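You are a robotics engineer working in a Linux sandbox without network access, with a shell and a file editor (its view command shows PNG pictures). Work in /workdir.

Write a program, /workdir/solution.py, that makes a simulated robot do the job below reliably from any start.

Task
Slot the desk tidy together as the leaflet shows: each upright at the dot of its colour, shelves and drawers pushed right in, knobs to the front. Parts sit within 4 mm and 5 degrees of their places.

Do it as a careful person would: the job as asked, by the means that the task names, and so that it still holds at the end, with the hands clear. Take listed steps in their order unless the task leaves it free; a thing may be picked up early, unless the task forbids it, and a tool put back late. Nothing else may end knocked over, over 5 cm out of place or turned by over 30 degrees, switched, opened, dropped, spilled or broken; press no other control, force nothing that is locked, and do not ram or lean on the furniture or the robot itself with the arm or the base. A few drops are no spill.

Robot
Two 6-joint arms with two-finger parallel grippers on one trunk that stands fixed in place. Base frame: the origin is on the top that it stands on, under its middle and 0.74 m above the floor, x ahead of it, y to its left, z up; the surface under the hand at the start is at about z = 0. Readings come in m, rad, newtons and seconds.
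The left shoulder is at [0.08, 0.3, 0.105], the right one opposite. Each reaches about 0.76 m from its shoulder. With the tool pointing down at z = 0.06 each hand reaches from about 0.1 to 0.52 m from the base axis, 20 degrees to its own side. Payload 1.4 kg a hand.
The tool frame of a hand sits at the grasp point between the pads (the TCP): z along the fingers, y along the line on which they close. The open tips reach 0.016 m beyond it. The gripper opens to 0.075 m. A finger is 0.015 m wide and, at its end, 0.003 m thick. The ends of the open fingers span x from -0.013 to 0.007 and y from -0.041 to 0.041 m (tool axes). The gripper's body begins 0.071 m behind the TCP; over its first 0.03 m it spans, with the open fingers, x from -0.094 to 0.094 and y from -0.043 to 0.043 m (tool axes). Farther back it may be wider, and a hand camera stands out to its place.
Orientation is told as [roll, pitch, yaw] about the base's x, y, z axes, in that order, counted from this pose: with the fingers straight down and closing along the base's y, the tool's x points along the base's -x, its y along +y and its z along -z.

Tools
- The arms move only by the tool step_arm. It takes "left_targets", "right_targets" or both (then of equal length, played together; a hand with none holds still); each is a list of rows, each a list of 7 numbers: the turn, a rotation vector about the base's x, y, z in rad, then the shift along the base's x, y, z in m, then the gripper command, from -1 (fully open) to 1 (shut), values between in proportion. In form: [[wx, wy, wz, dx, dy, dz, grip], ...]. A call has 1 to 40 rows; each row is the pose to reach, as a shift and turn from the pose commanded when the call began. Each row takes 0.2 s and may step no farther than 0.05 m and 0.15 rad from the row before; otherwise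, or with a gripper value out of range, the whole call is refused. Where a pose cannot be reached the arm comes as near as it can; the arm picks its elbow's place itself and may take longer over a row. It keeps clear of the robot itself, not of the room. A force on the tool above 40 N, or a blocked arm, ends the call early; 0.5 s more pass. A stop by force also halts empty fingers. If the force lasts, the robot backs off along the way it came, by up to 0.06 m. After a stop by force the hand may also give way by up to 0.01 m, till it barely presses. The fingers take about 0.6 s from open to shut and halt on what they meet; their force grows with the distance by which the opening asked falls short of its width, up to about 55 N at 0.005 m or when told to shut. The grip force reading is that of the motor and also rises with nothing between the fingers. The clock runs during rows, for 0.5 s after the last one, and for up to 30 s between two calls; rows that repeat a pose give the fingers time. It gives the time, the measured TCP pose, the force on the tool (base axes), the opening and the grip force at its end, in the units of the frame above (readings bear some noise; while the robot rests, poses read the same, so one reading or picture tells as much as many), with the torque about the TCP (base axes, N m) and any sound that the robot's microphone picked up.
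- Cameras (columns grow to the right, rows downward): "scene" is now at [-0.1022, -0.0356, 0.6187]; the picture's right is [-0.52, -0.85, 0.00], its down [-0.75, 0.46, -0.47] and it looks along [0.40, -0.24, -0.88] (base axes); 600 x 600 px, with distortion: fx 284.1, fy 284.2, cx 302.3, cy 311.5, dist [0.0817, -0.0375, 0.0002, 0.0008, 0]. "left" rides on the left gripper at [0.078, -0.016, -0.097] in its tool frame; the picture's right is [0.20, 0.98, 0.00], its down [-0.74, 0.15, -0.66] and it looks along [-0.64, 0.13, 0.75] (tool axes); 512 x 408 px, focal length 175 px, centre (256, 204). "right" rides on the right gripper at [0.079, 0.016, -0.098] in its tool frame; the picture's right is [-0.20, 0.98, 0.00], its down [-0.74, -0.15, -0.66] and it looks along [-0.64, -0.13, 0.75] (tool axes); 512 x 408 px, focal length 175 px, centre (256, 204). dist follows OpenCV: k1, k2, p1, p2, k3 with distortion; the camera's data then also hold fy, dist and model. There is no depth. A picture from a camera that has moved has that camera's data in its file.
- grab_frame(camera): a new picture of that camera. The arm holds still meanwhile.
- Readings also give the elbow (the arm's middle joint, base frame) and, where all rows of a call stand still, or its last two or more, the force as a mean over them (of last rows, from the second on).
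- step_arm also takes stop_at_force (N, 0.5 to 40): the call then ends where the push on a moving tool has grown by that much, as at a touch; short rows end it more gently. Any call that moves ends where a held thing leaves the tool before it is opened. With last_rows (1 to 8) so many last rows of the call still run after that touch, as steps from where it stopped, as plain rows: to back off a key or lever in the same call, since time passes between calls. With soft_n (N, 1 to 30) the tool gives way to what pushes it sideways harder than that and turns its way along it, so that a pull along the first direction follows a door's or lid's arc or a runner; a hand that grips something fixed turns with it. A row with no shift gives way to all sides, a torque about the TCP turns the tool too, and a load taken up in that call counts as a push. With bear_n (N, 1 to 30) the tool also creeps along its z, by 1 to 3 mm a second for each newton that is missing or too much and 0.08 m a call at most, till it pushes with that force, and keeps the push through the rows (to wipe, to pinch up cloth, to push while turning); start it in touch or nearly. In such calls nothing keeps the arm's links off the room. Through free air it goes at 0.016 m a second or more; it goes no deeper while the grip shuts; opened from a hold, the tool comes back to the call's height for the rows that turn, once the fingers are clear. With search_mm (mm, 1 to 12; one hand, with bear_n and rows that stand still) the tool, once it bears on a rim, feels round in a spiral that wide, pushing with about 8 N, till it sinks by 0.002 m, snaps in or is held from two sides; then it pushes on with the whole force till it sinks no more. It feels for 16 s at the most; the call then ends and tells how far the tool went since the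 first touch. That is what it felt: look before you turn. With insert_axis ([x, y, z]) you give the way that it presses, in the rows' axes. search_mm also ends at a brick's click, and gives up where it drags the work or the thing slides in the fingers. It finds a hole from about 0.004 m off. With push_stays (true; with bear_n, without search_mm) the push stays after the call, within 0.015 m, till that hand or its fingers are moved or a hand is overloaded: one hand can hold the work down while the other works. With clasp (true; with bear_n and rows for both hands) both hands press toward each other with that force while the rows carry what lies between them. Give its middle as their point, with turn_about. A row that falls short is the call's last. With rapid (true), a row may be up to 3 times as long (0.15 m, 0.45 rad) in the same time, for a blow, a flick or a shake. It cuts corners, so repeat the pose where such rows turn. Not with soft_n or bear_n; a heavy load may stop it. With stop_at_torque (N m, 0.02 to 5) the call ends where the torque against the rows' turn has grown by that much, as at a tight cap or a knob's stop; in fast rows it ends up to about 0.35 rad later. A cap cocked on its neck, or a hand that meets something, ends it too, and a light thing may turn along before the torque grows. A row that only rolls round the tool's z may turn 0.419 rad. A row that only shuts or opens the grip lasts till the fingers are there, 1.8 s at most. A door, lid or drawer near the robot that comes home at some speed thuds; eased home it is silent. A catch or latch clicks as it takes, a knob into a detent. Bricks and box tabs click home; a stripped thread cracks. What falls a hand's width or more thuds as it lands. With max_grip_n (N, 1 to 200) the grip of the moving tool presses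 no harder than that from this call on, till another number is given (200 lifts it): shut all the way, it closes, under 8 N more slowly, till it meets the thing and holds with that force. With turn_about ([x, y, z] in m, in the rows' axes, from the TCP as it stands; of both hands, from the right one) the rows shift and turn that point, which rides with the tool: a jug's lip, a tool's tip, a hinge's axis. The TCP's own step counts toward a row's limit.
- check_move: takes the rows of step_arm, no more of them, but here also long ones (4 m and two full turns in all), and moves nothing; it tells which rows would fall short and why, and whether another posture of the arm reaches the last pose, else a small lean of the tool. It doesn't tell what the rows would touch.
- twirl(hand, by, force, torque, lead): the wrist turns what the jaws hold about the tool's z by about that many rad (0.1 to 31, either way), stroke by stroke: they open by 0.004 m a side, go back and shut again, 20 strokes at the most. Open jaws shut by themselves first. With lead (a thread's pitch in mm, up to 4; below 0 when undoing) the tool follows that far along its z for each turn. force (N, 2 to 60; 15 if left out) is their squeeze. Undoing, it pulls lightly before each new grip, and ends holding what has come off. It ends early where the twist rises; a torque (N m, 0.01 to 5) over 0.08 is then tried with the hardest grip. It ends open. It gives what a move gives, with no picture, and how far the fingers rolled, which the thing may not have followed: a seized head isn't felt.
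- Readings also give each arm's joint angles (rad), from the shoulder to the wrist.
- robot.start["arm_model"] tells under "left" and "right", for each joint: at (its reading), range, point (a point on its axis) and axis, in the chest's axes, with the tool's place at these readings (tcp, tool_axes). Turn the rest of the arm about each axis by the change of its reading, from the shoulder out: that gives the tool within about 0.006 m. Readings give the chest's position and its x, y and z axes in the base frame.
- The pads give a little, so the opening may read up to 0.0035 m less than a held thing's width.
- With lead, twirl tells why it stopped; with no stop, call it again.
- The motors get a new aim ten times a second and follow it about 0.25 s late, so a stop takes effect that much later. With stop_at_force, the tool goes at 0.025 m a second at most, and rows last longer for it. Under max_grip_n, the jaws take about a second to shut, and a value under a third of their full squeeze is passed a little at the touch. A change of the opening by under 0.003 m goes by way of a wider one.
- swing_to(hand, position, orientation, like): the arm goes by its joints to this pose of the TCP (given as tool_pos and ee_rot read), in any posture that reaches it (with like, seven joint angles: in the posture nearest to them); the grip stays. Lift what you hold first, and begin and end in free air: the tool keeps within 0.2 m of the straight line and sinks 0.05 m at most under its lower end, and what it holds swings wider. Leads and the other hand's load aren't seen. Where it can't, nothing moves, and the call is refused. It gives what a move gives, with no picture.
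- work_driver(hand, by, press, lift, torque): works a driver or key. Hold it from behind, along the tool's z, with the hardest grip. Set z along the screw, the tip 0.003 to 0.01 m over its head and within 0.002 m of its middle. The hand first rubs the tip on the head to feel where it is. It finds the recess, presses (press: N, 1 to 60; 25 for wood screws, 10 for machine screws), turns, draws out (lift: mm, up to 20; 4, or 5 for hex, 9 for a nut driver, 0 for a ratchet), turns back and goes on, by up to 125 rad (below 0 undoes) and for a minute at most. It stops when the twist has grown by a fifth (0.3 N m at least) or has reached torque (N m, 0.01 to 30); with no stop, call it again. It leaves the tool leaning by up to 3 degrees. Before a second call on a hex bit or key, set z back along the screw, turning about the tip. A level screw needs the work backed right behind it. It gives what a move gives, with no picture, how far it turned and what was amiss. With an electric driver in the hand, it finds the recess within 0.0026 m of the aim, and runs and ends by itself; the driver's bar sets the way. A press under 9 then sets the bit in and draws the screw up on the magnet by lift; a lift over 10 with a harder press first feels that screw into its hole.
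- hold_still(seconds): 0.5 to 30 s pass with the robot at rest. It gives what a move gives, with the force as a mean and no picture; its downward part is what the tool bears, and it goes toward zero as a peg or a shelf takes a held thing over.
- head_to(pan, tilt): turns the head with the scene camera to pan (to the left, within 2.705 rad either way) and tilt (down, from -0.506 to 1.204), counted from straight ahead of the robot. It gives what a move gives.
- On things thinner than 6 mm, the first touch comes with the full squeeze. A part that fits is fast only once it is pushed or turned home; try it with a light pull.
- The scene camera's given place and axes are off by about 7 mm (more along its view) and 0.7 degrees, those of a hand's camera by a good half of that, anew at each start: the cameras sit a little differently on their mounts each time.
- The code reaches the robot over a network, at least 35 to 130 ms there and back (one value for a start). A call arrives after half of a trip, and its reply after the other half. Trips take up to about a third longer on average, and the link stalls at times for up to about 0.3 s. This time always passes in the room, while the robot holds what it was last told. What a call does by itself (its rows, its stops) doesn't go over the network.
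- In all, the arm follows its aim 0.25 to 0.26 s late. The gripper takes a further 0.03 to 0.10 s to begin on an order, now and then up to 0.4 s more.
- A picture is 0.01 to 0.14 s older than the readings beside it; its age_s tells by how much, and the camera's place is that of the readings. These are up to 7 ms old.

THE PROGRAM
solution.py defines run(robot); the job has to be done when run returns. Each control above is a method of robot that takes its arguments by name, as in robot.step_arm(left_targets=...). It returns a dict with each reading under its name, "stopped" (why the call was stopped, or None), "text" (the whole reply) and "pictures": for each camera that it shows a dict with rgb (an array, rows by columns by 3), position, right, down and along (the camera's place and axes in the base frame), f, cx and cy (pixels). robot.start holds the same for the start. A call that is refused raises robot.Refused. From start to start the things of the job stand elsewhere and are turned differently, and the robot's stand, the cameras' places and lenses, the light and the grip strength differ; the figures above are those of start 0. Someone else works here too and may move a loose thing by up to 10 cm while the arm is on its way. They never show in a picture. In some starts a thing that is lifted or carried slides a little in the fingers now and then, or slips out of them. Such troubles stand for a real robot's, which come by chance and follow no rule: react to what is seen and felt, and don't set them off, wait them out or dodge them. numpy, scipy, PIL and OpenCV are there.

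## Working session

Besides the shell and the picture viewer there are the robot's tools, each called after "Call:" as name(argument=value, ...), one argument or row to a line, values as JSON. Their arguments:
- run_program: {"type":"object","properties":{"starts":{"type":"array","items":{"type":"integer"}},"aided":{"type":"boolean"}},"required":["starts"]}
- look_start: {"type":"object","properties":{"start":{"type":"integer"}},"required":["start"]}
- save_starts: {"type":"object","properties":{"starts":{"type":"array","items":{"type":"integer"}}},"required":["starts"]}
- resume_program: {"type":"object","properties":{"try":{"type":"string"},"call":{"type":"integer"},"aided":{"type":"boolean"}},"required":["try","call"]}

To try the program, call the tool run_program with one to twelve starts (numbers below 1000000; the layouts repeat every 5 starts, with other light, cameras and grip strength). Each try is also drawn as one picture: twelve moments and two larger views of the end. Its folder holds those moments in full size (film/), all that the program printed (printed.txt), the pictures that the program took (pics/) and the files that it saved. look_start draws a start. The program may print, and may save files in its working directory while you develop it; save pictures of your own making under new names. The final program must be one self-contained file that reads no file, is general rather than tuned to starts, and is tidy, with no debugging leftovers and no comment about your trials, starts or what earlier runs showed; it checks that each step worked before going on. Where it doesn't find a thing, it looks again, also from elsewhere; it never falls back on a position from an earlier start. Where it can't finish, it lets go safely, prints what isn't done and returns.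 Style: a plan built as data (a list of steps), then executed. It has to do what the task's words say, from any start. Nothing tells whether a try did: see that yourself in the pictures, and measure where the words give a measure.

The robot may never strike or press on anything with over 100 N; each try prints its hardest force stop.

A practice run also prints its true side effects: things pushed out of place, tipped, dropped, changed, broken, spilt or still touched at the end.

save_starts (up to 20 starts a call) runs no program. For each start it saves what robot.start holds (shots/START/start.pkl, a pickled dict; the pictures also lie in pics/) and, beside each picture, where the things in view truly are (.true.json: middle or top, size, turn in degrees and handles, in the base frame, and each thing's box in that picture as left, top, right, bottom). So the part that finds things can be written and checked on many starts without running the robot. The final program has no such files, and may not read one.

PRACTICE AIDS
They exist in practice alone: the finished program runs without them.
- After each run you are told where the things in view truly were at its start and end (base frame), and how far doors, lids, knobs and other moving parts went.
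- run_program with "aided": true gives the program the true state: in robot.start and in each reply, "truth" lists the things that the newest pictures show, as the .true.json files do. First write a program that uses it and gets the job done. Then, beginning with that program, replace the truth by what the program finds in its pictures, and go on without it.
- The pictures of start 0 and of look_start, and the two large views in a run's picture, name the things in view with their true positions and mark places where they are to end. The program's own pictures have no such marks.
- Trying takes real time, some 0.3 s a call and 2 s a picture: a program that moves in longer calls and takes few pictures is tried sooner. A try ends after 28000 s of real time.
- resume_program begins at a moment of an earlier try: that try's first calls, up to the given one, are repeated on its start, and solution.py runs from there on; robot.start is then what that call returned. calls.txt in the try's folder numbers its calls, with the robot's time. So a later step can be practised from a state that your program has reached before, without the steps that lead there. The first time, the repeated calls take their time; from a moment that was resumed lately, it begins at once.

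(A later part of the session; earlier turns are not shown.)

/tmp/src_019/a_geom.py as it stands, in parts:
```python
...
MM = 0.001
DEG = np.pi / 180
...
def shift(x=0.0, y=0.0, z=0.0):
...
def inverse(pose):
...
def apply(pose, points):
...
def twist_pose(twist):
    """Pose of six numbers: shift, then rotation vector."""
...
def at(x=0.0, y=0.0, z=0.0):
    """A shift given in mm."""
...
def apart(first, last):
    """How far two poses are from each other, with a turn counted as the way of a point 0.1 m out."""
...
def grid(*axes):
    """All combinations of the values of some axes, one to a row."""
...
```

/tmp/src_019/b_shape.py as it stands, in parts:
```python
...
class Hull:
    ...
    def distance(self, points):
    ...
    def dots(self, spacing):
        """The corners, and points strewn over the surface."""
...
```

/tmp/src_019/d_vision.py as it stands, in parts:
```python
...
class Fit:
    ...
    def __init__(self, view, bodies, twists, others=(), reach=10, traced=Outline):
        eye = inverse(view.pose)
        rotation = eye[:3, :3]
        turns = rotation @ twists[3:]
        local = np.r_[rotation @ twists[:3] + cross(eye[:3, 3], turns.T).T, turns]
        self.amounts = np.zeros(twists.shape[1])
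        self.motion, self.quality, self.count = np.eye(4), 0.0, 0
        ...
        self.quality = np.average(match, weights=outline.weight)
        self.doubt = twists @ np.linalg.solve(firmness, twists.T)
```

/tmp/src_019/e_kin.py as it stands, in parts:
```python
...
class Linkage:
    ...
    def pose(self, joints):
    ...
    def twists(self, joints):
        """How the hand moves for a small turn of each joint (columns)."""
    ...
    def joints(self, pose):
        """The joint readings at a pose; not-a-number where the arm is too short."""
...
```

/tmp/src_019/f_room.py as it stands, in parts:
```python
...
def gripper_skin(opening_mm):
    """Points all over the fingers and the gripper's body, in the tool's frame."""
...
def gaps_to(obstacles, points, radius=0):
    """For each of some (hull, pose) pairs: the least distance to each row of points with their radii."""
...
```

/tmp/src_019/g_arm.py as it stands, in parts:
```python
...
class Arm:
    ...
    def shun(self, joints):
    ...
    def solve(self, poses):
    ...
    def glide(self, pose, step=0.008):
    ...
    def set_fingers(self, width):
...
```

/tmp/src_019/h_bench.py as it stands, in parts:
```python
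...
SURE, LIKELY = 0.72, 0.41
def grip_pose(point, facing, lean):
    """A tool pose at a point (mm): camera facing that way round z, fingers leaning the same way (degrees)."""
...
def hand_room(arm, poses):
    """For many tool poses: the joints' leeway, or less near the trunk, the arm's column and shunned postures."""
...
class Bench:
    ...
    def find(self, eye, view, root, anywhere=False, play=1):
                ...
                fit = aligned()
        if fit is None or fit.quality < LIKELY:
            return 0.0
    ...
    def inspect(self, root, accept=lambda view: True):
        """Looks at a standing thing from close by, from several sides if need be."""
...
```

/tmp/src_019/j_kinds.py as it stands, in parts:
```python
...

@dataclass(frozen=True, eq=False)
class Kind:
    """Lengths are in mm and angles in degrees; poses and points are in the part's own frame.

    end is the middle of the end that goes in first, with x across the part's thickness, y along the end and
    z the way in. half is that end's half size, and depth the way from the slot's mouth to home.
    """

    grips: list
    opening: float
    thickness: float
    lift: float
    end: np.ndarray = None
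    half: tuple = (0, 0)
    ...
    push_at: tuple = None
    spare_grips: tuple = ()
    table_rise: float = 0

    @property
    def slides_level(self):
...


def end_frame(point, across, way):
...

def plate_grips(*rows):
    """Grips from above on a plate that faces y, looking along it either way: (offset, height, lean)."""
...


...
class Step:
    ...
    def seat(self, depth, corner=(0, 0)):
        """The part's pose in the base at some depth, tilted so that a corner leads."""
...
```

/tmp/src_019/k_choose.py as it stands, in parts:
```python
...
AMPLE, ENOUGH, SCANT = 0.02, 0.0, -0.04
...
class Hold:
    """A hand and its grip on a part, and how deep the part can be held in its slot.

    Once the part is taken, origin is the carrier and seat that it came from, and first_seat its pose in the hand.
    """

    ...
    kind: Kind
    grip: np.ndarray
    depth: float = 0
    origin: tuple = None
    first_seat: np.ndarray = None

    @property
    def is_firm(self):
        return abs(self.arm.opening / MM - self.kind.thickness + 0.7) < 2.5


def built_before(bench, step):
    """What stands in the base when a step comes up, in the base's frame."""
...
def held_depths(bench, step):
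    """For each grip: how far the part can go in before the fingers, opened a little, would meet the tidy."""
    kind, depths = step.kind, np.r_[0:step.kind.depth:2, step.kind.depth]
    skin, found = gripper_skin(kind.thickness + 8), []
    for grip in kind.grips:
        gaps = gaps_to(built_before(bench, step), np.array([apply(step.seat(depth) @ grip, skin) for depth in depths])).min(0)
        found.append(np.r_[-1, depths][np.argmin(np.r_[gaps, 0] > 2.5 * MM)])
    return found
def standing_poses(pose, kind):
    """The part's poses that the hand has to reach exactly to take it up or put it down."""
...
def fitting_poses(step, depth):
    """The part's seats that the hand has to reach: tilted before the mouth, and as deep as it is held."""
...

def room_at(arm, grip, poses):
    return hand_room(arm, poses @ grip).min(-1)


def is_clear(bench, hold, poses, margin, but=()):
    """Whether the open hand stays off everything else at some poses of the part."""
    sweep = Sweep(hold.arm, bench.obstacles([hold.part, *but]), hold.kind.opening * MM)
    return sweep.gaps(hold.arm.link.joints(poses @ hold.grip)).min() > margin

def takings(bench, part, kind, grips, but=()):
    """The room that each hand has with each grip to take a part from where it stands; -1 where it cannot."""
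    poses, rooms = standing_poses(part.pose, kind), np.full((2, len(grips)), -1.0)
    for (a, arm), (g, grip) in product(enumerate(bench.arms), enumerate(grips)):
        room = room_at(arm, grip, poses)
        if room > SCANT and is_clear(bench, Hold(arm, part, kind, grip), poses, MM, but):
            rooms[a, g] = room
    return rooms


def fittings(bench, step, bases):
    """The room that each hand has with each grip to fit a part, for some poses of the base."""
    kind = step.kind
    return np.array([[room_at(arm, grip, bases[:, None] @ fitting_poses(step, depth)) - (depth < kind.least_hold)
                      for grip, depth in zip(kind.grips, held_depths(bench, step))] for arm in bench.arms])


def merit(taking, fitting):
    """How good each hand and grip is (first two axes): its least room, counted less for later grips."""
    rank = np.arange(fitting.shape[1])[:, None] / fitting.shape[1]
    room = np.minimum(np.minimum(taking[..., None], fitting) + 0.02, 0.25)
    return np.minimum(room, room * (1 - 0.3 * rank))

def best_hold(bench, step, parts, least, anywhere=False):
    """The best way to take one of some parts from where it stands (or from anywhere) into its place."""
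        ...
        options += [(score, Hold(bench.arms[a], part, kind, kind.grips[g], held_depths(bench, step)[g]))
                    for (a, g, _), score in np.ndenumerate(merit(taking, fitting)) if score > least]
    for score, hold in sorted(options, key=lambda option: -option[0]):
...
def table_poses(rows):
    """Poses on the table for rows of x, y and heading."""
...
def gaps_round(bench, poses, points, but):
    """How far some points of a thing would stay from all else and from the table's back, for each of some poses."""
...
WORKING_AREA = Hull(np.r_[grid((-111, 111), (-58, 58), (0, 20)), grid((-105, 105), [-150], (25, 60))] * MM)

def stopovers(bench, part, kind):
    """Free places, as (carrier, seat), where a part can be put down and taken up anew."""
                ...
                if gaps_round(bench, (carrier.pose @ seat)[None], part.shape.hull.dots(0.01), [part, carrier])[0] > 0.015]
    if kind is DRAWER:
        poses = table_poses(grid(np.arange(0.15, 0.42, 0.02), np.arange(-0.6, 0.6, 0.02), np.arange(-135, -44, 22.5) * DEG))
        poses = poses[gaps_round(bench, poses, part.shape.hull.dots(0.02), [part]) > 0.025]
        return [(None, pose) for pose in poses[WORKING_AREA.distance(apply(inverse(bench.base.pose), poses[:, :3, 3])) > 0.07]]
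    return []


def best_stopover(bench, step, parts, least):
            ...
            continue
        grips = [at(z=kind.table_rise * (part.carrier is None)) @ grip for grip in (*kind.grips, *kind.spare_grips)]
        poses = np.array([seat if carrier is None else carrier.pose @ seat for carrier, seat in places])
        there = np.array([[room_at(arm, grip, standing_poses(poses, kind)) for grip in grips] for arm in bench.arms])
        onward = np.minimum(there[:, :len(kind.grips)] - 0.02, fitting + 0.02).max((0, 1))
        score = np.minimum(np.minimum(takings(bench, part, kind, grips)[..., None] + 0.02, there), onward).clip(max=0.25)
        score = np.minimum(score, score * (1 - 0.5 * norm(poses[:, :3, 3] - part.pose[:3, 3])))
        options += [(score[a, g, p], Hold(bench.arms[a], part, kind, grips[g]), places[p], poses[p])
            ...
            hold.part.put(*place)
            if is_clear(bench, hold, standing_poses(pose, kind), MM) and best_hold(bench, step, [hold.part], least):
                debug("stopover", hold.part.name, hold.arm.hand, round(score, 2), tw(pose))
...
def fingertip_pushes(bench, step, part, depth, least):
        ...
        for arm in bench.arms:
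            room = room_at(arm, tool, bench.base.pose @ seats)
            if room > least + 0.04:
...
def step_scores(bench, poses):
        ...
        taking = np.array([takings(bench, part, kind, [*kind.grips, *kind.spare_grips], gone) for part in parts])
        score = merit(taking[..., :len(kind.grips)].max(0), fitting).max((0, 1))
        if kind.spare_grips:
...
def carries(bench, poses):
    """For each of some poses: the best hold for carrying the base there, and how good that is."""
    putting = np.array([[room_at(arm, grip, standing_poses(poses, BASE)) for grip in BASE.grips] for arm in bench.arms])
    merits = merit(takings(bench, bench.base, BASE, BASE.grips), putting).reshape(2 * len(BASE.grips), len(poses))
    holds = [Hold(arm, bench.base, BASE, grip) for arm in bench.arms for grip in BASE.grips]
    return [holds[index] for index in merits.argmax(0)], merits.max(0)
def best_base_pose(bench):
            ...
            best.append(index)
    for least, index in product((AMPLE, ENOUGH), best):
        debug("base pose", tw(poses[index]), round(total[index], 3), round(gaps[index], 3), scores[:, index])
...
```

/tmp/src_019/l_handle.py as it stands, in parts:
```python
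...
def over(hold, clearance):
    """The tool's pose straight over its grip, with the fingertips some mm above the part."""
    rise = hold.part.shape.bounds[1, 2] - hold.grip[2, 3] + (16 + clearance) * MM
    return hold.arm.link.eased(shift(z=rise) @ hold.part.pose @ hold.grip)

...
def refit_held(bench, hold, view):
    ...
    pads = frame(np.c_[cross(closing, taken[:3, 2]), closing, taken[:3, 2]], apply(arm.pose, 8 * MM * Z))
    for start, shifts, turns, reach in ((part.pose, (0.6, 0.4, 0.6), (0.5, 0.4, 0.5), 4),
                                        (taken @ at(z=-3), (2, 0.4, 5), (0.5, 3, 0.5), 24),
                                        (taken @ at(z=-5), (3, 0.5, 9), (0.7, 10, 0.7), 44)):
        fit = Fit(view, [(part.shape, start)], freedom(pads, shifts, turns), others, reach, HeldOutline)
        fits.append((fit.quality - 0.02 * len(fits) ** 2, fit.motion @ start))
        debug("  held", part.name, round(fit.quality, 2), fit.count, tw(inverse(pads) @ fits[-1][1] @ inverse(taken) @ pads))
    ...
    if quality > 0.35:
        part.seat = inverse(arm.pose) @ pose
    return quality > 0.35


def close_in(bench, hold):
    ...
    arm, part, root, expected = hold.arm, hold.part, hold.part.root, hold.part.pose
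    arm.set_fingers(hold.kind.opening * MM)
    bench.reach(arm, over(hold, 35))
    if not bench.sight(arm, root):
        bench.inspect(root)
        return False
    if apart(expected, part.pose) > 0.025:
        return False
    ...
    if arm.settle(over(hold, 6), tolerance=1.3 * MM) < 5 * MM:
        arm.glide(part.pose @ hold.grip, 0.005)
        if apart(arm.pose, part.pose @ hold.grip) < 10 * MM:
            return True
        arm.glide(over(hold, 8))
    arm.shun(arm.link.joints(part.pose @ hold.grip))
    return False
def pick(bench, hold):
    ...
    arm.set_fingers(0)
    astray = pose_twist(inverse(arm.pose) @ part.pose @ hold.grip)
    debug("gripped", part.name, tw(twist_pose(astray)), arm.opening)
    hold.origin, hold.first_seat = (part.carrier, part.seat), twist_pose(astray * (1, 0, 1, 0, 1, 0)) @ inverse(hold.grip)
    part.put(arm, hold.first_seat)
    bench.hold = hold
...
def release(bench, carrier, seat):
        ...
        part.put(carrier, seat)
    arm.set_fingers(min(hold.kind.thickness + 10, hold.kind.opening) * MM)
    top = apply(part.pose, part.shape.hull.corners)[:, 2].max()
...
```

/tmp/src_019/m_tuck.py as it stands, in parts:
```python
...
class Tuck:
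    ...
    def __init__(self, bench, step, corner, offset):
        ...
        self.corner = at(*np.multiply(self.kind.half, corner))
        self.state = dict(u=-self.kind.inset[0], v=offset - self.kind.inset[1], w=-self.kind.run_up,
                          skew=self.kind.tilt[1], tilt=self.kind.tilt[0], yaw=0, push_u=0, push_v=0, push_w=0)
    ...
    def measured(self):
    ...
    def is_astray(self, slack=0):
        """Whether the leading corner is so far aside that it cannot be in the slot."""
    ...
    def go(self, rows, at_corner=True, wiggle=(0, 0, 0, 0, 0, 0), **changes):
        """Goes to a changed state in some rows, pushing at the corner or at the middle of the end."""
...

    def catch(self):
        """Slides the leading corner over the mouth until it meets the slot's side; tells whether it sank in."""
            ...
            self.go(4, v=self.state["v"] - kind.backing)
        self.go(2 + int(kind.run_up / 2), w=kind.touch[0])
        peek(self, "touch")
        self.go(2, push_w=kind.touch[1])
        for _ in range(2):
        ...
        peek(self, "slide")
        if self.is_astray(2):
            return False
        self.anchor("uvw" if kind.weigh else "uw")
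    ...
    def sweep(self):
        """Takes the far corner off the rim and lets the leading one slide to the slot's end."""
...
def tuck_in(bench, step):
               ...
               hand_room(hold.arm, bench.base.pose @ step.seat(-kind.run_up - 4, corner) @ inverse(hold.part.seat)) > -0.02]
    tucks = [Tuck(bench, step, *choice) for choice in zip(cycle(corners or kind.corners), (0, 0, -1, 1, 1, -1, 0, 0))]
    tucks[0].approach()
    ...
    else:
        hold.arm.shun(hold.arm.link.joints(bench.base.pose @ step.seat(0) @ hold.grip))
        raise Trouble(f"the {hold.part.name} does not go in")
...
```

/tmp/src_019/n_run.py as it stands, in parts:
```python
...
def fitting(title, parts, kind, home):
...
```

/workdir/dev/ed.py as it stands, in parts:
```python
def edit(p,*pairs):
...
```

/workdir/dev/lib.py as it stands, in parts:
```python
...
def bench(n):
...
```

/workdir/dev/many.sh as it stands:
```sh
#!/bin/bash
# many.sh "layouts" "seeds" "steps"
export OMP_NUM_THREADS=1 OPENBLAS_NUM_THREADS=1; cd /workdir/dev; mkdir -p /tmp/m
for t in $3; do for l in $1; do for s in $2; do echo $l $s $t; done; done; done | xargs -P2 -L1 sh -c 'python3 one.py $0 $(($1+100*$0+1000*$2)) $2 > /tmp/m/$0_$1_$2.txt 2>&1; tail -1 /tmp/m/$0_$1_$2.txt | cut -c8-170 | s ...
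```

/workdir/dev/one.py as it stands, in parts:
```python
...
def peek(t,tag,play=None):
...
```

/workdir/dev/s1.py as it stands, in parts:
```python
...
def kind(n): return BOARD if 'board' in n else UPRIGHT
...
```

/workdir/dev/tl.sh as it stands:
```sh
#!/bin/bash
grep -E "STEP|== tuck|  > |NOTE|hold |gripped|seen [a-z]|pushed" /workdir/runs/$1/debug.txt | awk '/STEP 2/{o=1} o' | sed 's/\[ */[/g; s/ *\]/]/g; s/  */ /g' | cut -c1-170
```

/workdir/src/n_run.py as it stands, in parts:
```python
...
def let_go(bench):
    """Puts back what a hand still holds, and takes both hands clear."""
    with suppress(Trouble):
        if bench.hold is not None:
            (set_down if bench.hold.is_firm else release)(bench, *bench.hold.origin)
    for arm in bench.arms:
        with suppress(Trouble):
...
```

```bash
cd /workdir; dev/tl.sh 019_start23 | awk '/STEP 7/{o=1} o' | head -40; grep -E "held|STEP 7" runs/019_start23/debug.txt | awk '/STEP 7/{o=1} o' | sed 's/\[ */[/g; s/ *\]/]/g; s/  */ /g' | head -24; for r in 17 18 19 22 24; do dev/tl.sh 019_start$r | awk '/STEP 7/{o=1} /STEP 8/{o=0} o' | grep -E "hold|tuck|hover|touch|lower|slide|check" | cut -c1-120; done
```

```text
 528.4 STEP 7 slot the panda rail over the uprights 
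 528.4 hold slot the panda rail over the uprights panda rail left 6 14 0.1
 548.0 gripped panda rail [0.66 0.59 0.63 0.2 -0.1 0.14] 0.0052
 556.3 == tuck panda rail 0 [1 1 1]
 563.9 > hover [-2.72 -0.66 -19.68 -0.01 8.09 0.1] F [1.9 2.2 -2.1] seen 
 567.1 > touch [-3.35 0.9 -7.91 -1. 6.91 -0.15] F [1.8 1.7 -5.2] seen 
 569.8 > lower [-3.26 0.21 -4.78 -0.87 6.62 -0.09] F [2.4 2.5 -8.9] seen 
 571.2 > lower [-3.31 1.63 -5.37 -1.59 6.27 -0.12] F [1.2 2.2 -10.6] seen 
 573.6 > slide [3.23 10.5 -3.99 -2.88 6.78 -0.36] F [-2.9 0.6 -2.5] seen 
 575.7 > untilt [1.23 4.59 -5.99 -1.51 1.59 -0.4] F [1.4 1.5 -2.7] seen 
 578.1 > sink [2.44 4.5 -6.06 -1. 1.7 -0.17] F [-1. -1.2 0.1] seen 
 580.6 > sink [2.23 4.55 -6.17 -1.11 1.45 -0.2] F [-2.9 -1.1 1.] seen 
 584.0 == tuck panda rail 1 [-1 -1 1]
 598.8 > hover [-3.04 -0.09 -21.93 0.22 8.12 -0.02] F [-2.6 -0.7 -1.3] seen 
 602.0 > touch [-8.05 -5.36 -4.41 2.04 9.97 0.09] F [-0.9 -0. -4.] seen 
 604.7 > lower [-8.93 -6.75 -2.37 2.52 10.13 0.14] F [-0.3 -0.9 -6.5] seen 
 606.1 > lower [-8.88 -6.95 -1.32 2.79 10.42 0.17] F [-0.5 0.8 -6.2] seen 
 608.6 > slide [-6.79 -7.1 -0.43 3. 10.5 0.49] F [-3.4 1. -4.6] seen 
 612.3 == tuck panda rail 2 [1 -1 1]
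 623.2 > hover [-3.14 -0.82 -19.99 0.21 8.1 -0.02] F [1.2 -1. -2.3] seen 
 626.4 > touch [-2.87 -2.72 -8.58 1.78 6.43 0.09] F [1.4 1.3 -7.4] seen 
 629.1 > lower [-0.27 -9.59 -3.25 3.51 6.08 0.71] F [1.7 0.3 -8.4] seen 
 630.5 > lower [0.21 -10.48 -1.85 4.1 5.53 0.77] F [2.6 1.3 -10.] seen 
 633.0 > slide [4.26 -9.45 5.29 2.35 6.83 0.87] F [-4.1 2.7 -3.] seen 
 635.0 > untilt [4.24 -8.52 5.61 2.18 1.19 1.09] F [2. -1.5 -4.7] seen 
 637.4 > sink [4.62 -8.08 5.64 1.96 1.37 0.82] F [-1.2 -0.2 -2.1] seen 
 639.9 > sink [4.48 -8.12 5.74 2.02 1.46 0.77] F [-0.2 0.3 -1.1] seen 
 642.3 > work in [1.34 -10.26 4.24 1.37 0.18 0.13] F [1.9 -0.7 -5.5] seen 
 644.8 > work in [0.5 -15.24 5.14 1.3 -0.06 0.26] F [1.1 0.3 -8.4] seen 
 647.2 > work in [0.69 -18.13 5.13 1.36 -0.39 0.15] F [0.7 -1.2 -5.1] seen 
 649.6 > work in [0.61 -21.01 4.55 1.07 -0.3 0.22] F [0.4 -0.8 -5.9] seen 
 652.1 > work in [0.19 -22.4 3.77 0.55 -0.25 0.14] F [-0.2 1.4 -7.3] seen 
 652.1 > check [0.72 -21.16 -1.55 -2.78 -0.04 -0.07] F [-0.1 1.1 -7.3] seen 
 658.0 == tuck panda rail 3 [-1 1 1]
 672.4 > hover [-2.15 0.67 -19.63 -0.05 7.99 0.23] F [1.8 -1.5 3.4] seen 
 675.6 > touch [-6.95 8.61 -21.03 -2.92 10.22 0.07] F [-1.5 -0.1 -7.1] seen 
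 678.3 > lower [-10.18 14.18 -24.55 -6.01 12.44 0.04] F [2.4 -0.9 -13.3] seen 
 679.7 > lower [-13.53 21.94 -26.02 -9.36 14.86 0.38] F [4.7 -4.9 -19.] seen 
 682.2 > slide [-11.17 26.81 -26.36 -10.04 15.71 0.91] F [1.6 -4.3 -17.8] seen 
 686.2 == tuck panda rail 4 [1 1 1]
 528.4 STEP 7 slot the panda rail over the uprights 
 550.8 held panda rail 0.79 151 [-0.44 -0.05 -0.66 -0.29 -0.18 -0.08]
 550.8 held panda rail 0.79 151 [-0.43 -0.04 -0.72 -0.28 -0.15 -0.08]
 556.3 held panda rail 0.67 148 [-0.04 0.07 -0.77 -0.15 -0.49 -0.05]
 556.3 held panda rail 0.69 148 [0.99 0.21 -1.34 -0.27 -0.76 -0.14]
 557.7 held panda rail 0.72 150 [1.3 0.23 -1.31 -0.34 -0.85 -0.13]
 557.7 held panda rail 0.73 149 [1.34 0.21 -1.33 -0.3 -0.87 -0.15]
 559.1 held panda rail 0.7 150 [1.47 0.28 -1.49 -0.39 -0.96 -0.14]
 559.1 held panda rail 0.7 148 [1.34 0.23 -1.4 -0.32 -0.94 -0.16]
 585.9 held panda rail 0.54 152 [1.85 0.14 0.21 -0.5 0.07 -0.74]
 585.9 held panda rail 0.7 154 [-1.3 -0.07 0.11 -0.02 4.71 0.06]
 592.5 held panda rail 0.66 152 [-1.34 -0.09 0.21 0.03 4.75 0.13]
 592.5 held panda rail 0.65 153 [-0.83 -0.03 0.02 -0.03 4.56 0.09]
 614.9 held panda rail 0.68 154 [-1.18 -0.05 0.2 -0.01 4.46 0.09]
 614.9 held panda rail 0.7 153 [0.27 0.06 0.02 -0.35 3.19 -0.28]
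 619.1 held panda rail 0.69 156 [0.4 0.05 -0.03 -0.38 3.17 -0.28]
 619.1 held panda rail 0.69 155 [0.66 0.1 -0.24 -0.38 3.26 -0.26]
 652.1 held panda rail 0.67 132 [0.41 0.09 -0.08 -0.38 3.3 -0.3]
 652.1 held panda rail 0.72 132 [-1.16 -0. 0.24 -0.01 4.47 0.1]
 659.6 held panda rail 0.65 154 [-1.29 -0.06 0.23 -0.02 4.46 0.09]
 659.6 held panda rail 0.65 151 [-0.9 -0.04 0.29 -0.08 4.05 0.]
 666.2 held panda rail 0.63 153 [-1.07 -0.07 0.34 0.03 4.38 0.1]
 666.2 held panda rail 0.62 150 [-0.66 -0.05 0.35 -0.05 3.98 0.01]
 690.4 held panda rail 0.41 157 [-0.85 -0.15 1.29 0.2 4.92 -1.06]
 535.0 hold slot the panda rail over the uprights panda rail left 6 14 0.14
 560.3 == tuck panda rail 0 [1 1 1]
 565.4 > hover [-3.78 -0.09 -20.44 -0.06 8.16 -0.02] F [1.5 1.5 0.3] seen 
 568.7 > touch [-3.99 2.06 0.65 -0.25 7.98 -0.24] F [2.9 2.1 -1.5] seen 
 572.3 > slide [4.48 1.24 5.97 0.29 7.65 0.19] F [-4.1 -2.9 2.9] seen 
 576.6 > check [0.6 2.82 15.24 -0.2 0.23 -0.09] F [-0.6 -0.6 0.7] seen 
 487.7 hold slot the panda rail over the uprights panda rail left 6 14 0.09
 512.6 == tuck panda rail 0 [1 1 1]
 522.6 > hover [-2.58 0.45 -20.01 -0.02 7.83 -0.13] F [-1.4 -1.5 2.3] seen 
 525.8 > touch [-2.82 1.55 -0.29 -0.13 7.82 -0.14] F [2.3 1.1 -1.9] seen 
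 529.5 > slide [4.32 1.58 6.47 0.48 7.72 0.33] F [-2.8 -1.3 2.2] seen 
 534.1 > check [1.3 0.2 15.57 1.1 -0.45 0.42] F [-0.7 -0.3 -0.1] seen 
 486.1 hold slot the panda rail over the uprights panda rail left 6 14 0.2
 513.5 == tuck panda rail 0 [1 1 1]
 523.4 > hover [-1.83 -0.36 -21.41 -0.03 8.06 0.26] F [-3. -2.6 4.] seen 
 526.6 > touch [-2.46 1.82 1.92 -0.13 8.04 0.08] F [2.1 2. -1.9] seen 
 530.1 > slide [3.42 1.18 8. 0.43 8.02 0.34] F [-4.4 -1.5 1.9] seen 
 534.4 > check [1.08 1.04 13.8 -0.31 -0.21 0.27] F [-0.4 -0.9 -0.2] seen 
 522.3 hold slot the panda rail over the uprights panda rail left 6 14 0.13
 547.1 == tuck panda rail 0 [1 1 1]
 552.3 > hover [-3.32 0.8 -19.94 0.08 7.84 -0.1] F [2.2 0.9 -2.3] seen 
 555.5 > touch [-2.49 1.03 1.04 -0.04 7.82 0.] F [2.8 1.2 -1.4] seen 
 559.1 > slide [5. 0.18 7.22 0.53 7.7 0.44] F [-4.1 -1.3 1.7] seen 
 563.5 > check [0.75 1.59 14.48 -0.12 0.04 -0.08] F [-0.3 -0.6 0.3] seen 
 506.1 hold slot the panda rail over the uprights panda rail left 6 14 0.22
 531.7 == tuck panda rail 0 [1 1 1]
 539.1 > hover [-3.04 0.64 -19.43 -0.01 7.92 -0.12] F [-2.7 -1.8 3.2] seen 
 542.3 > touch [-3.42 0.45 0.56 0.09 8.03 -0.17] F [1.9 1.7 -1.8] seen 
 546.1 > slide [6.95 1.57 4.33 0.09 7.79 0.25] F [-3.1 -1.3 1.4] seen 
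 550.0 == tuck panda rail 1 [-1 -1 1]
 556.3 > hover [-3.23 -0.76 -19.84 -0.01 8.18 0.01] F [1.4 2.3 3.6] seen 
 559.6 > touch [-3.64 0.29 1.77 -0.08 8.09 0.17] F [-2.2 -2.7 -1.4] seen 
 563.2 > slide [1.8 -0.29 3.14 0.08 7.51 0.65] F [-2.9 -1.7 -0.9] seen 
 567.8 > check [-0.56 -2.67 14.47 -0.03 0.62 0.13] F [-1.1 -1.2 -0.2] seen 
```

```bash
cd /workdir; cat runs/019_start23/printed.txt; tail -30 runs/019_start23/debug.txt | sed 's/\[ */[/g; s/ *\]/]/g; s/  */ /g' | cut -c1-170; grep -n -E "TROUBLE|tuck trouble" runs/019_start*/debug.txt | cut -c1-140 | head -30; cat dev/sum.sh; sed -n 1,200p dev/mj*.py | head -150
```

```text
Trying again to slot the panda rail over the uprights: the panda rail does not go in.
Trying again to slot the panda rail over the uprights: the base is not under the hand.
Stopped: the base is not under the hand. Not done: slot the panda rail over the uprights; slide the lemon panel down the middle; push in the left shelf; push in the lower right shelf; push in the upper right shelf; push in the pink drawer; push in the mint drawer; push in the purple drawer; check the shelves and drawers; press the back board upright
 825.4 locate base 0.57 [310.34 140.98 0.11 0.03 0.05 -68.55]
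 825.4 learn base 0 0.2
 825.4 offsets [-7.1 -5.89 5.25 -0.1 -0.13 0.15] place [310.22 140.79 -68.49] seen [0. 0. 0. 0. 0. 0.]
 825.4 find head shelf rest 0.65 224 [-0.16 -0.14 -0.24 -0.01 -0.01 0.07]
 825.4 learn shelf rest 0 0.1
 825.4 offsets [-7.1 -5.89 5.25 -0.1 -0.13 0.15] place [224.59 403.31 -76.66] seen [0. 0. 0. 0. 0. 0.]
 825.4 find head long holder 0.77 185 [-0.34 0.26 0.16 0.02 -0. -0.04]
 825.4 learn long holder 0 0.1
 825.4 offsets [-7.09 -5.89 5.24 -0.1 -0.13 0.15] place [420.84 383.75 -90.35] seen [0. 0. 0. 0. 0. 0.]
 825.4 find head short holder 0.84 134 [0.01 -0.06 -0.06 -0.01 -0. -0.03]
 825.4 learn short holder 0 0.0
 825.4 offsets [-7.09 -5.89 5.24 -0.1 -0.13 0.15] place [235.71 -121.91 -73.49] seen [0. 0. 0. 0. 0. 0.]
 825.4 find head pink drawer 0.85 147 [0.06 0.04 -0.04 -0. -0.01 -0.01]
 825.4 learn pink drawer 0 0.0
 825.4 offsets [-7.09 -5.89 5.24 -0.1 -0.13 0.15] place [226.87 -271.21 -87.34] seen [0. 0. 0. 0. 0. 0.]
 825.4 find head mint drawer 0.92 71 [0.05 -0.04 -0.12 -0.01 -0.01 -0.01]
 825.4 learn mint drawer 0 0.0
 825.4 offsets [-7.09 -5.89 5.24 -0.1 -0.13 0.15] place [203.02 -373.92 -118.33] seen [0. 0. 0. 0. 0. 0.]
 825.4 find head purple drawer 0.77 109 [0.04 0.13 -0.01 0. -0.01 0.05]
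 825.4 learn purple drawer 0 0.0
 825.4 offsets [-7.09 -5.89 5.24 -0.1 -0.13 0.15] place [412.15 -184.62 -102.24] seen [0. 0. 0. 0. 0. 0.]
 825.4 zones [array([-1.05, -0.67]), array([-0.73, -0.55]), array([-0.17, 0.35]), array([0.75, 1.03])]
 825.4 travel left 0.025 2 0.64 [0.21 -0.12 1.71 1.09 0.85 -0.72]
 834.1 find left base 0.22 448 [-0.63 -7.21 2.2 -0.39 -0.31 0.18]
 834.1 candidate 0.22 0.15 489 [377. 33. 0. 0. 0. -54.] [378.28 23.05 1.37 0.52 -0.43 -54.41]
 834.1 candidate 0.2 0.1 419 [372. 33. 0. 0. 0. -42.] [373.84 31.7 1.85 -0.04 0.56 -37.8]
 834.1 candidate 0.19 0.1 935 [332. 33. 0. -0. -0. -150.] [331.48 33.03 1.71 1.04 0.24 -147.4]
 834.1 candidate 0.17 0.08 770 [342. 73. 0. -0. -0. -150.] [338.63 73.63 -0.52 0.89 -0.04 -148.62]
 834.1 locate base 0.15 [378.28 23.05 1.37 0.52 -0.43 -54.41]
 834.1 travel left 0.025 2 0.53 [-0.4 -1. 1.9 0.67 1.57 0.]
runs/019_start16/debug.txt:338:  42.3 TROUBLE there is no place for the base at which the hands reach all parts
runs/019_start16/debug.txt:584:  61.6 TROUBLE there is no place for the base at which the hands reach all parts
runs/019_start23/debug.txt:1007: 805.1 TROUBLE the panda rail does not go in
runs/019_start23/debug.txt:1043: 817.8 TROUBLE the base is not under the hand
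runs/019_start25/debug.txt:238:  94.2 TROUBLE no hand can carry the base
runs/019_start25/debug.txt:266: 104.4 TROUBLE no hand can carry the base
runs/019_start50/debug.txt:615: 397.6 TROUBLE the red upright cannot be taken up
runs/019_start50/debug.txt:744: 490.4 TROUBLE the red upright cannot be taken up
#!/bin/bash
# sum.sh "layouts" "seeds" "steps": tucks per trial
/workdir/dev/many.sh "$@" | tee /tmp/last.txt | awk '{for(i=1;i<=NF;i++) if($i=="tucks"){n=$(i+1)}; s=s" "n; t+=n; c++; if($1!="ok")f++; if(n==1)o++} END{print "tucks:"s" | mean",t/c,"first",o"/"c,"fail",f+0}'sed: can't read dev/mj*.py: No such file or directory
```

```bash
cd /workdir; cat > dev/p_tmp.py <<'E'
from ed import edit
edit('src/j_kinds.py',
('''@dataclass(frozen=True, eq=False)
class Kind:''','''@dataclass(frozen=True, eq=False)
class Grip:
    """The tool's pose on a part, the fingers' opening round it and on it (mm), and the most that it is worth."""

    pose: np.ndarray
    opening: float
    thickness: float
    worth: float = 0.25


@dataclass(frozen=True, eq=False)
class Kind:'''),
('''    grips: list
    opening: float
    thickness: float
    lift: float
''','''    grips: list
    lift: float
'''),
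('''    spare_grips: tuple = ()
    table_rise: float = 0
''','''    spare_grips: tuple = ()
    offsets: tuple = (0, 0, -1, 1, 1, -1, 0, 0)
    straddle: float = 0
'''))
s=open('/workdir/src/j_kinds.py').read()
a=s.index('def plate_grips'); b=s.index('@dataclass(frozen=True, eq=False)\nclass Step')
s=s[:a]+'''def plate_grips(opening, *rows):
    """Grips from above on a plate that faces y, looking along it either way: (offset, height, lean)."""
    return [Grip(grip_pose((side * x, 0, z), 90 - 90 * side, lean), opening, 6) for x, z, lean in rows for side in (1, -1)]


def tip_grips(point, leans, *sizes, facing=90):
    """Grips told by the point where the fingertips come."""
    return [Grip(grip_pose(point, facing, lean) @ at(z=-16), *sizes) for lean in leans]


def slot_grips(x, y, leans, *sizes):
    """Grips on the base with the fingers in two of its slots."""
    return [Grip(grip_pose((x, side * y - 3, 24), -90 * side, lean), *sizes) for lean in leans for side in (-1, 1)]


BASE = Kind(slot_grips(0, 0, (0, 12, 22, 30, -15), 69, 64) + slot_grips(-66.5, 0, (0, 15, -15), 56, 51, 0.06)
            + slot_grips(66.5, 0, (0, 15, -15), 56, 51, 0.06), 25)
BOARD = Kind(plate_grips(24, *[(-10, 92, lean) for lean in (12, 0, 25)], *[(-10, 108, lean) for lean in (38, -12, 50)],
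                         (-50, 92, 12), (-50, 108, 38)), 26,
             end_frame((0, 0, 6), Y, -Z), (3, 80), 14, 14, tilt=(7, 3), inset=(3, 4), push_at=(0, 0, 124))
BOARD_TOP = replace(BOARD, end=end_frame((0, -3, 116), X, -Y), depth=6, force=1, push_at=(0, 3, 118))
UPRIGHT = Kind([Grip(grip_pose((0, y, z), facing, lean), 24, 9) for y, z, facing, lean in (
    (-8, 122, 90, 12), (-8, 124, 90, 0), (-12, 118, 90, 25), (-15, 115, 90, 37), (-20, 110, 90, 50), (-25, 105, 90, 62),
    (8, 126, -90, 0), (8, 126, -90, 15), (8, 126, -90, 30))], 26,
    end_frame((0, -3, 6), X, -Z), (4.5, 33), 14, 14, stand_off=25, corners=((1, 1), (-1, 1)), tilt=(7, 7), inset=(3, 0), backing=6, wiggle=1.2, push_at=(0, 9, 148))
RAIL = Kind(plate_grips(24, (0, 48, 15), (0, 48, 0), (-10, 42, 15), (0, 48, 30), (0, 48, 45), (0, 50, 55), (-60, 32, 30), (-60, 32, 45)), 26,
            end_frame((0, 0, 14), Y, -Z), (3, 100), 14, 12, run_up=20, tilt=(8, 0), wiggle=0.5, push_at=(0, 0, 66),
            offsets=(0, 2, -2, 0, -3.5, 3.5, 1, -1), straddle=14)
PANEL = Kind(plate_grips(22, (0, 56, 28), (-10, 58, 15), (-15, 45, 15), (-15, 45, 30), (-22, 68, 0), (0, 56, 45), (-20, 34, 15)), 26,
             end_frame((0, 0, 0), Y, -Z), (3, 35), 103, 25, run_up=8, corners=((1, 1),), tilt=(1.5, 0), inset=(2, 0), touch=(-1, 0), push_at=(0, 0, 62))
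SHELF = Kind(tip_grips((0, -39, -5), (25, 15, 35, 5, 45), 72, 57), 22, end_frame((0, 45, 3), -Z, Y), (3, 28.5), 90, 22,
             corners=((1, 1), (-1, 1)), tilt=(7, 0), touch=(3, 1), force=1, wiggle=1.2, push_at=(0, -45, 3),
             spare_grips=tip_grips((0, 38, -2), (0, -15, 15, -30), 72, 57) + tip_grips((0, 0, 2), (0, 15, 30, -15), 72, 57, 0.03))
DRAWER = Kind(tip_grips((0, -32, 8), (25, 35, 15, 45, 5), 68, 49), 22, end_frame((0, 44, 17.5), X, Y), (24.5, 17.5), 89, 34,
              corners=((1, 1), (-1, 1)), tilt=(6, 6), inset=(2, 5), weigh=0.8, touch=(4, 0.6), force=1, push_at=(0, -56, 18),
              spare_grips=tip_grips((0, 0, 8), (0, 20, -20, 40), 68, 49) + tip_grips((0, 30, 8), (0, -20, -35), 68, 49)
              + [grip for x in (-23, 23) for grip in tip_grips((x, 0, 19), (0, 20, -20, 40), 16, 3, 0.05)]
              + [grip for facing in (0, 180) for grip in tip_grips((0, 42.5, 19), (0, 20), 16, 3, 0.05, facing=facing)])


'''+s[b:]
open('/workdir/src/j_kinds.py','w').write(s)

edit('src/k_choose.py',
('    grip: np.ndarray\n','    grip: Grip\n'),
('''        return abs(self.arm.opening / MM - self.kind.thickness + 0.7) < 2.5
''','''        return abs(self.arm.opening / MM - self.grip.thickness + 0.7) < min(2.5, self.grip.thickness / 2)

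    @property
    def tool(self):
        """The tool's pose for taking the part from where it stands."""
        return self.part.pose @ self.grip.pose
'''),
('''    skin, found = gripper_skin(kind.thickness + 8), []
    for grip in kind.grips:
        gaps = gaps_to(built_before(bench, step), np.array([apply(step.seat(depth) @ grip, skin) for depth in depths])).min(0)
''','''    found = []
    for grip in kind.grips:
        skin = apply(grip.pose, gripper_skin(grip.thickness + 8))
        gaps = gaps_to(built_before(bench, step), np.array([apply(step.seat(depth), skin) for depth in depths])).min(0)
'''),
('''def room_at(arm, grip, poses):
    return hand_room(arm, poses @ grip).min(-1)
''','''def rooms_at(bench, grips, poses):
    """The least room that each hand has with each grip over the last axis of some poses of a part."""
    return np.array([[hand_room(arm, poses @ grip.pose).min(-1) for grip in grips] for arm in bench.arms])
'''),
('''hold.kind.opening * MM)
    return sweep.gaps(hold.arm.link.joints(poses @ hold.grip)).min() > margin''','''hold.grip.opening * MM)
    return sweep.gaps(hold.arm.link.joints(poses @ hold.grip.pose)).min() > margin'''),
('''    poses, rooms = standing_poses(part.pose, kind), np.full((2, len(grips)), -1.0)
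    for (a, arm), (g, grip) in product(enumerate(bench.arms), enumerate(grips)):
        room = room_at(arm, grip, poses)
        if room > SCANT and is_clear(bench, Hold(arm, part, kind, grip), poses, MM, but):
            rooms[a, g] = room
    return rooms
''','''    poses = standing_poses(part.pose, kind)
    rooms = rooms_at(bench, grips, poses)
    for (a, g), room in np.ndenumerate(rooms):
        if room <= SCANT or not is_clear(bench, Hold(bench.arms[a], part, kind, grips[g]), poses, MM, but):
            rooms[a, g] = -1
    return rooms
'''),
('''    kind = step.kind
    return np.array([[room_at(arm, grip, bases[:, None] @ fitting_poses(step, depth)) - (depth < kind.least_hold)
                      for grip, depth in zip(kind.grips, held_depths(bench, step))] for arm in bench.arms])
''','''    return np.hstack([rooms_at(bench, [grip], bases[:, None] @ fitting_poses(step, depth)) - (depth < step.kind.least_hold)
                      for grip, depth in zip(step.kind.grips, held_depths(bench, step))])
'''),
('''def merit(taking, fitting):
    """How good each hand and grip is (first two axes): its least room, counted less for later grips."""
    rank = np.arange(fitting.shape[1])[:, None] / fitting.shape[1]
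    room = np.minimum(np.minimum(taking[..., None], fitting) + 0.02, 0.25)
''','''def merit(grips, taking, putting):
    """How good each hand and grip is (first two axes): its least room, counted less for later grips."""
    rank = np.arange(len(grips))[:, None] / len(grips)
    room = np.minimum(np.minimum(taking[..., None], putting) + 0.02, [[grip.worth] for grip in grips])
'''),
('np.ndenumerate(merit(taking, fitting))','np.ndenumerate(merit(kind.grips, taking, fitting))'),
('''def stopovers(bench, part, kind):''','''def table_places(bench, part):
    """Free poses on the table for a part, clear of the room that is needed round the base."""
    poses = table_poses(grid(np.arange(0.15, 0.42, 0.02), np.arange(-0.6, 0.6, 0.02), np.arange(-135, -44, 22.5) * DEG))
    poses = poses[gaps_round(bench, poses, part.shape.hull.dots(0.02), [part]) > 0.025]
    poses = poses[WORKING_AREA.distance(apply(inverse(bench.base.pose), poses[:, :3, 3])) > 0.07]
    return poses @ shift(z=-part.shape.bounds[0, 2])


def stopovers(bench, part, kind):'''),
('''    if kind is DRAWER:
        poses = table_poses(grid(np.arange(0.15, 0.42, 0.02), np.arange(-0.6, 0.6, 0.02), np.arange(-135, -44, 22.5) * DEG))
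        poses = poses[gaps_round(bench, poses, part.shape.hull.dots(0.02), [part]) > 0.025]
        return [(None, pose) for pose in poses[WORKING_AREA.distance(apply(inverse(bench.base.pose), poses[:, :3, 3])) > 0.07]]
    return []
''','''    return [(None, pose) for pose in table_places(bench, part)] if kind is DRAWER else []
'''),
('''        grips = [at(z=kind.table_rise * (part.carrier is None)) @ grip for grip in (*kind.grips, *kind.spare_grips)]
''','''        grips = [*kind.grips, *kind.spare_grips]
'''),
('''        there = np.array([[room_at(arm, grip, standing_poses(poses, kind)) for grip in grips] for arm in bench.arms])
''','''        there = rooms_at(bench, grips, standing_poses(poses, kind))
'''),
('''        score = np.minimum(np.minimum(takings(bench, part, kind, grips)[..., None] + 0.02, there), onward).clip(max=0.25)
''','''        score = merit(grips, takings(bench, part, kind, grips), np.minimum(there, onward) - 0.02)
'''),
('''            if is_clear(bench, hold, standing_poses(pose, kind), MM) and best_hold(bench, step, [hold.part], least):''',
'''            if is_clear(bench, hold, standing_poses(pose, kind), MM, place[:1]) and best_hold(bench, step, [hold.part], least):'''),
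('room = room_at(arm, tool, bench.base.pose @ seats)','room = hand_room(arm, bench.base.pose @ seats @ tool).min()'),
('score = merit(taking[..., :len(kind.grips)].max(0), fitting)','score = merit(kind.grips, taking[..., :len(kind.grips)].max(0), fitting)'),
('''    putting = np.array([[room_at(arm, grip, standing_poses(poses, BASE)) for grip in BASE.grips] for arm in bench.arms])
    merits = merit(takings(bench, bench.base, BASE, BASE.grips), putting).reshape(2 * len(BASE.grips), len(poses))
''','''    putting = rooms_at(bench, BASE.grips, standing_poses(poses, BASE))
    merits = merit(BASE.grips, takings(bench, bench.base, BASE, BASE.grips), putting).reshape(-1, len(poses))
'''),
('product((AMPLE, ENOUGH), best)','product((AMPLE, ENOUGH, SCANT / 2), best)'),
)
edit('src/l_handle.py',
('hold.grip[2, 3]','hold.grip.pose[2, 3]'),
('shift(z=rise) @ hold.part.pose @ hold.grip)','shift(z=rise) @ hold.tool)'),
('''    for start, shifts, turns, reach in ((part.pose, (0.6, 0.4, 0.6), (0.5, 0.4, 0.5), 4),
                                        (taken @ at(z=-3), (2, 0.4, 5), (0.5, 3, 0.5), 24),
                                        (taken @ at(z=-5), (3, 0.5, 9), (0.7, 10, 0.7), 44)):
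''','''    for start, shifts, turns, reach in ((arm.pose @ hold.last_seat, (0.7, 0.4, 0.8), (0.5, 0.5, 0.5), 4),
                                        (taken @ at(z=-3), (2, 0.4, 5), (0.5, 3, 0.5), 24),
                                        (taken @ at(z=-5), (3, 0.5, 9), (0.7, 10, 0.7), 44)):
'''),
('fit.quality - 0.02 * len(fits) ** 2','fit.quality - 0.045 * len(fits)'),
('''        part.seat = inverse(arm.pose) @ pose
''','''        part.seat = inverse(arm.pose) @ pose
        if quality > fits[0][0]:
            hold.last_seat = part.seat
'''),
('arm.set_fingers(hold.kind.opening * MM)','arm.set_fingers(hold.grip.opening * MM)'),
('''        bench.inspect(root)
        return False
''','''        arm.shun(arm.link.joints(hold.tool))
        bench.inspect(root)
        return False
'''),
('''        arm.glide(part.pose @ hold.grip, 0.005)
        if apart(arm.pose, part.pose @ hold.grip) < 10 * MM:''','''        arm.glide(hold.tool, 0.005)
        if apart(arm.pose, hold.tool) < 10 * MM:'''),
('arm.shun(arm.link.joints(part.pose @ hold.grip))','arm.shun(arm.link.joints(hold.tool))'),
('inverse(arm.pose) @ part.pose @ hold.grip)','inverse(arm.pose) @ hold.tool)'),
('''    hold.origin, hold.first_seat = (part.carrier, part.seat), twist_pose(astray * (1, 0, 1, 0, 1, 0)) @ inverse(hold.grip)
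''','''    hold.origin = part.carrier, part.seat
    hold.first_seat = hold.last_seat = twist_pose(astray * (1, 0, 1, 0, 1, 0)) @ inverse(hold.grip.pose)
'''),
('min(hold.kind.thickness + 10, hold.kind.opening)','min(hold.grip.thickness + 10, hold.grip.opening)'),
)
edit('src/k_choose.py',
('''    Once the part is taken, origin is the carrier and seat that it came from, and first_seat its pose in the hand.
''','''    Once the part is taken, origin is the carrier and seat that it came from. first_seat is its pose in the hand
    as it was taken, and last_seat that after it last slid.
'''),
('''    first_seat: np.ndarray = None
''','''    first_seat: np.ndarray = None
    last_seat: np.ndarray = None
'''))
edit('src/m_tuck.py',
('v=offset - self.kind.inset[1]','v=offset * corner[1] - self.kind.inset[1]'),
('''        self.go(2 + int(kind.run_up / 2), w=kind.touch[0])
        peek(self, "touch")
''','''        if kind.straddle and not self.straddle():
            return False
        self.go(2 + int(-self.state["w"] / 2), w=kind.touch[0])
        peek(self, "touch")
'''),
('''    def catch(self):''','''    def straddle(self):
        """Shakes a notched part down over what it has to straddle; tells whether it went."""
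        self.go(2, w=-self.kind.straddle - 2)
        for _ in range(2):
            self.go(12, wiggle=(0, 2, 0, 0, 0, 0), w=self.state["w"] + 4)
            peek(self, "shake")
        self.go(4, w=-2)
        peek(self, "gate")
        return self.measured[2] > -5.5

    def catch(self):'''),
('''        if self.is_astray(2):
            return False''','''        if self.is_astray(4.5 if kind.straddle else 2):
            return False'''),
('zip(cycle(corners or kind.corners), (0, 0, -1, 1, 1, -1, 0, 0))','zip(cycle(corners or kind.corners), kind.offsets)'),
('step.seat(0) @ hold.grip))','step.seat(0) @ hold.grip.pose))'),
)
edit('src/d_vision.py',
('''        self.doubt = twists @ np.linalg.solve(firmness, twists.T)
''','''        self.doubt = twists @ np.linalg.solve(firmness, twists.T)

    @property
    def is_likely(self):
        """Whether more of the outline was found than chance gives; a long outline gains less by chance."""
        return self.quality > np.interp(self.count, (400, 800), (0.41, 0.3))
'''))
edit('src/h_bench.py',('if fit is None or fit.quality < LIKELY:','if fit is None or not fit.is_likely:'))
edit('src/n_run.py',
('''    """Puts back what a hand still holds, and takes both hands clear."""
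    with suppress(Trouble):
        if bench.hold is not None:
            (set_down if bench.hold.is_firm else release)(bench, *bench.hold.origin)
''','''    """Puts what a hand still holds back in its place or else on the table, and takes both hands clear."""
    if hold := bench.hold:
        places = table_places(bench, hold.part)
        rooms = hand_room(hold.arm, places @ inverse(hold.part.seat))
        for place in [hold.origin] + [(None, pose) for pose in places[np.argsort(-rooms)[:30:10]]]:
            with suppress(Trouble):
                if bench.hold:
                    (set_down if hold.is_firm else release)(bench, *place)
'''))
E
cd dev; python3 p_tmp.py; cd ..; grep -n "hold.grip\|kind.opening\|kind.thickness\|room_at\|\.grips" src/*.py dev/*.py | grep -v "p_tmp\|^src/j_" | cut -c1-170; ls dev; cat dev/many.sh
```

```text
src/k_choose.py:45:    for grip in kind.grips:
src/k_choose.py:69:    sweep = Sweep(hold.arm, bench.obstacles([hold.part, *but]), hold.grip.opening * MM)
src/k_choose.py:70:    return sweep.gaps(hold.arm.link.joints(poses @ hold.grip.pose)).min() > margin
src/k_choose.py:86:                      for grip, depth in zip(step.kind.grips, held_depths(bench, step))])
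src/k_choose.py:101:        taking = np.ones(fitting.shape[:2]) if anywhere else takings(bench, part, kind, kind.grips)
src/k_choose.py:102:        options += [(score, Hold(bench.arms[a], part, kind, kind.grips[g], held_depths(bench, step)[g]))
src/k_choose.py:103:                    for (a, g, _), score in np.ndenumerate(merit(kind.grips, taking, fitting)) if score > least]
src/k_choose.py:106:            debug("hold", step.title, hold.part.name, hold.arm.hand, [g is hold.grip for g in kind.grips].index(True), hold.depth, round(score, 2))
src/k_choose.py:154:        grips = [*kind.grips, *kind.spare_grips]
src/k_choose.py:157:        onward = np.minimum(there[:, :len(kind.grips)] - 0.02, fitting + 0.02).max((0, 1))
src/k_choose.py:232:        taking = np.array([takings(bench, part, kind, [*kind.grips, *kind.spare_grips], gone) for part in parts])
src/k_choose.py:233:        score = merit(kind.grips, taking[..., :len(kind.grips)].max(0), fitting).max((0, 1))
src/k_choose.py:253:    putting = rooms_at(bench, BASE.grips, standing_poses(poses, BASE))
src/k_choose.py:254:    merits = merit(BASE.grips, takings(bench, bench.base, BASE, BASE.grips), putting).reshape(-1, len(poses))
src/k_choose.py:255:    holds = [Hold(arm, bench.base, BASE, grip) for arm in bench.arms for grip in BASE.grips]
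src/l_handle.py:8:    rise = hold.part.shape.bounds[1, 2] - hold.grip.pose[2, 3] + (16 + clearance) * MM
src/l_handle.py:46:    arm.set_fingers(hold.grip.opening * MM)
src/l_handle.py:78:    hold.first_seat = hold.last_seat = twist_pose(astray * (1, 0, 1, 0, 1, 0)) @ inverse(hold.grip.pose)
src/l_handle.py:101:    arm.set_fingers(min(hold.grip.thickness + 10, hold.grip.opening) * MM)
src/m_tuck.py:197:        hold.arm.shun(hold.arm.link.joints(bench.base.pose @ step.seat(0) @ hold.grip.pose))
dev/k1.py:15:            t=takings(b,b.things[p],k,[*k.grips,*k.spare_grips],b.things[p].pose,[b.things[q] for s in st.earlier for q in s.parts if q not in st.parts])[b.a
dev/k1.py:16:            print(' ',a.hand[0],'take',*[why(a,standing_poses(b.things[p].pose,k)@gr)+('!' if t[j]==-1 else ' ') for j,gr in enumerate([*k.grips,*k.spare_gri
dev/k1.py:17:        print(' ',a.hand[0],'fit ',*[why(a,b.base.pose@fitting_poses(st,d)@gr)+' ' for gr,d in zip(k.grips,held_depths(b,st))])
dev/k2.py:9:G=[*K.grips,*K.spare_grips]
dev/k2.py:11:    print(p.name,tw(p.pose)); print(takings(b,p,K,G)); print('raw',np.array([[room_at(a,g,standing_poses(p.pose,K)) for g in G] for a in b.arms]))
dev/k2.py:13:      for c,s in stopovers(b,p,K): print(c.name,tw(c.pose@s)[[0,1,5]],np.array([[room_at(a,g,standing_poses(c.pose@s,K)) for g in G] for a in b.arms]).round(
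dev/k2.py:17:  for i,g in enumerate(K.grips):
dev/k3.py:7:putting=np.array([[room_at(arm,g,standing_poses(poses,BASE)) for g in BASE.grips] for arm in b.arms])
dev/k3.py:8:car=merit(takings(b,base,BASE,BASE.grips),putting).max((0,1))
dev/k4.py:24:    cover('base',BASE,BASE.grips,xs,ys,(-125,-110,-95,-80,-65))
dev/m20.py:6:    for nm in SHELVES: print(' ',nm,takings(b,b.things[nm],SHELF,SHELF.grips+SHELF.spare_grips,b.things[nm].pose)[0], takings(b,b.things[nm],SHELF,SHELF.grip
dev/m20.py:7:    for c in ('pink','mint','purple'): t=b.things[c+' drawer']; print(' ',c,takings(b,t,DRAWER,DRAWER.grips+DRAWER.spare_grips,t.pose)[1])
dev/m21.py:7:for c,seat in stopovers(b,p,SHELF): print(c.name,tw(seat)[:3],takings(b,p,SHELF,SHELF.grips+SHELF.spare_grips,c.pose@seat).ravel())
dev/m22.py:15:    else: lab=list(range(len(s.kind.grips)))
dev/m22.py:19:        t=takings(b,parts[0],s.kind,s.kind.grips,parts[0].pose,gone); m=np.minimum(t[...,None]+.06*np.sign(t[...,None]),f)-.02
build.sh
c1.py
c10.py
c11.py
c2.py
c3.py
c4.py
c5.py
c6.py
c7.py
c8.py
c9.py
d007.pkl
dry.py
e1.py
e2.py
e3.py
e4.py
ed.py
f1.py
f2.py
holds.sh
k1.py
k2.py
k3.py
k4.py
kin0.py
l.sh
lib.py
log.pkl
m1.py
m10.py
m11.py
m12.py
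m13.py
m14.py
m15.py
m16.py
m17.py
m18.py
m19.py
m2.py
m20.py
m21.py
m22.py
m3.py
m4.py
m5.py
m6.py
m7.py
m8.py
m9.py
many.sh
mont.py
mounts.pkl
o.sh
one.py
p1.py
p_tmp.py
phys.py
prelude.py
pv.py
s1.py
s2.py
s3.py
s4.py
src_old
stub.py
stubs.sh
sum.sh
t1.py
t2.py
t3.py
t4.py
t5.py
t6.py
t7.py
t8.py
t9.py
tl.sh
tr.py
trace.pkl
v1.py
v2.py
v3.py
v4.py
x1.py
x2.py
x3.py
x4.py
xbase.py
zoom.py
#!/bin/bash
# many.sh "layouts" "seeds" "steps"
export OMP_NUM_THREADS=1 OPENBLAS_NUM_THREADS=1; cd /workdir/dev; mkdir -p /tmp/m
for t in $3; do for l in $1; do for s in $2; do echo $l $s $t; done; done; done | xargs -P2 -L1 sh -c 'python3 one.py $0 $(($1+100*$0+1000*$2)) $2 > /tmp/m/$0_$1_$2.txt 2>&1; tail -1 /tmp/m/$0_$1_$2.txt | cut -c8-170 | sed "s/\[ */[/g; s/ *\]/]/g; s/  */ /g"'
```

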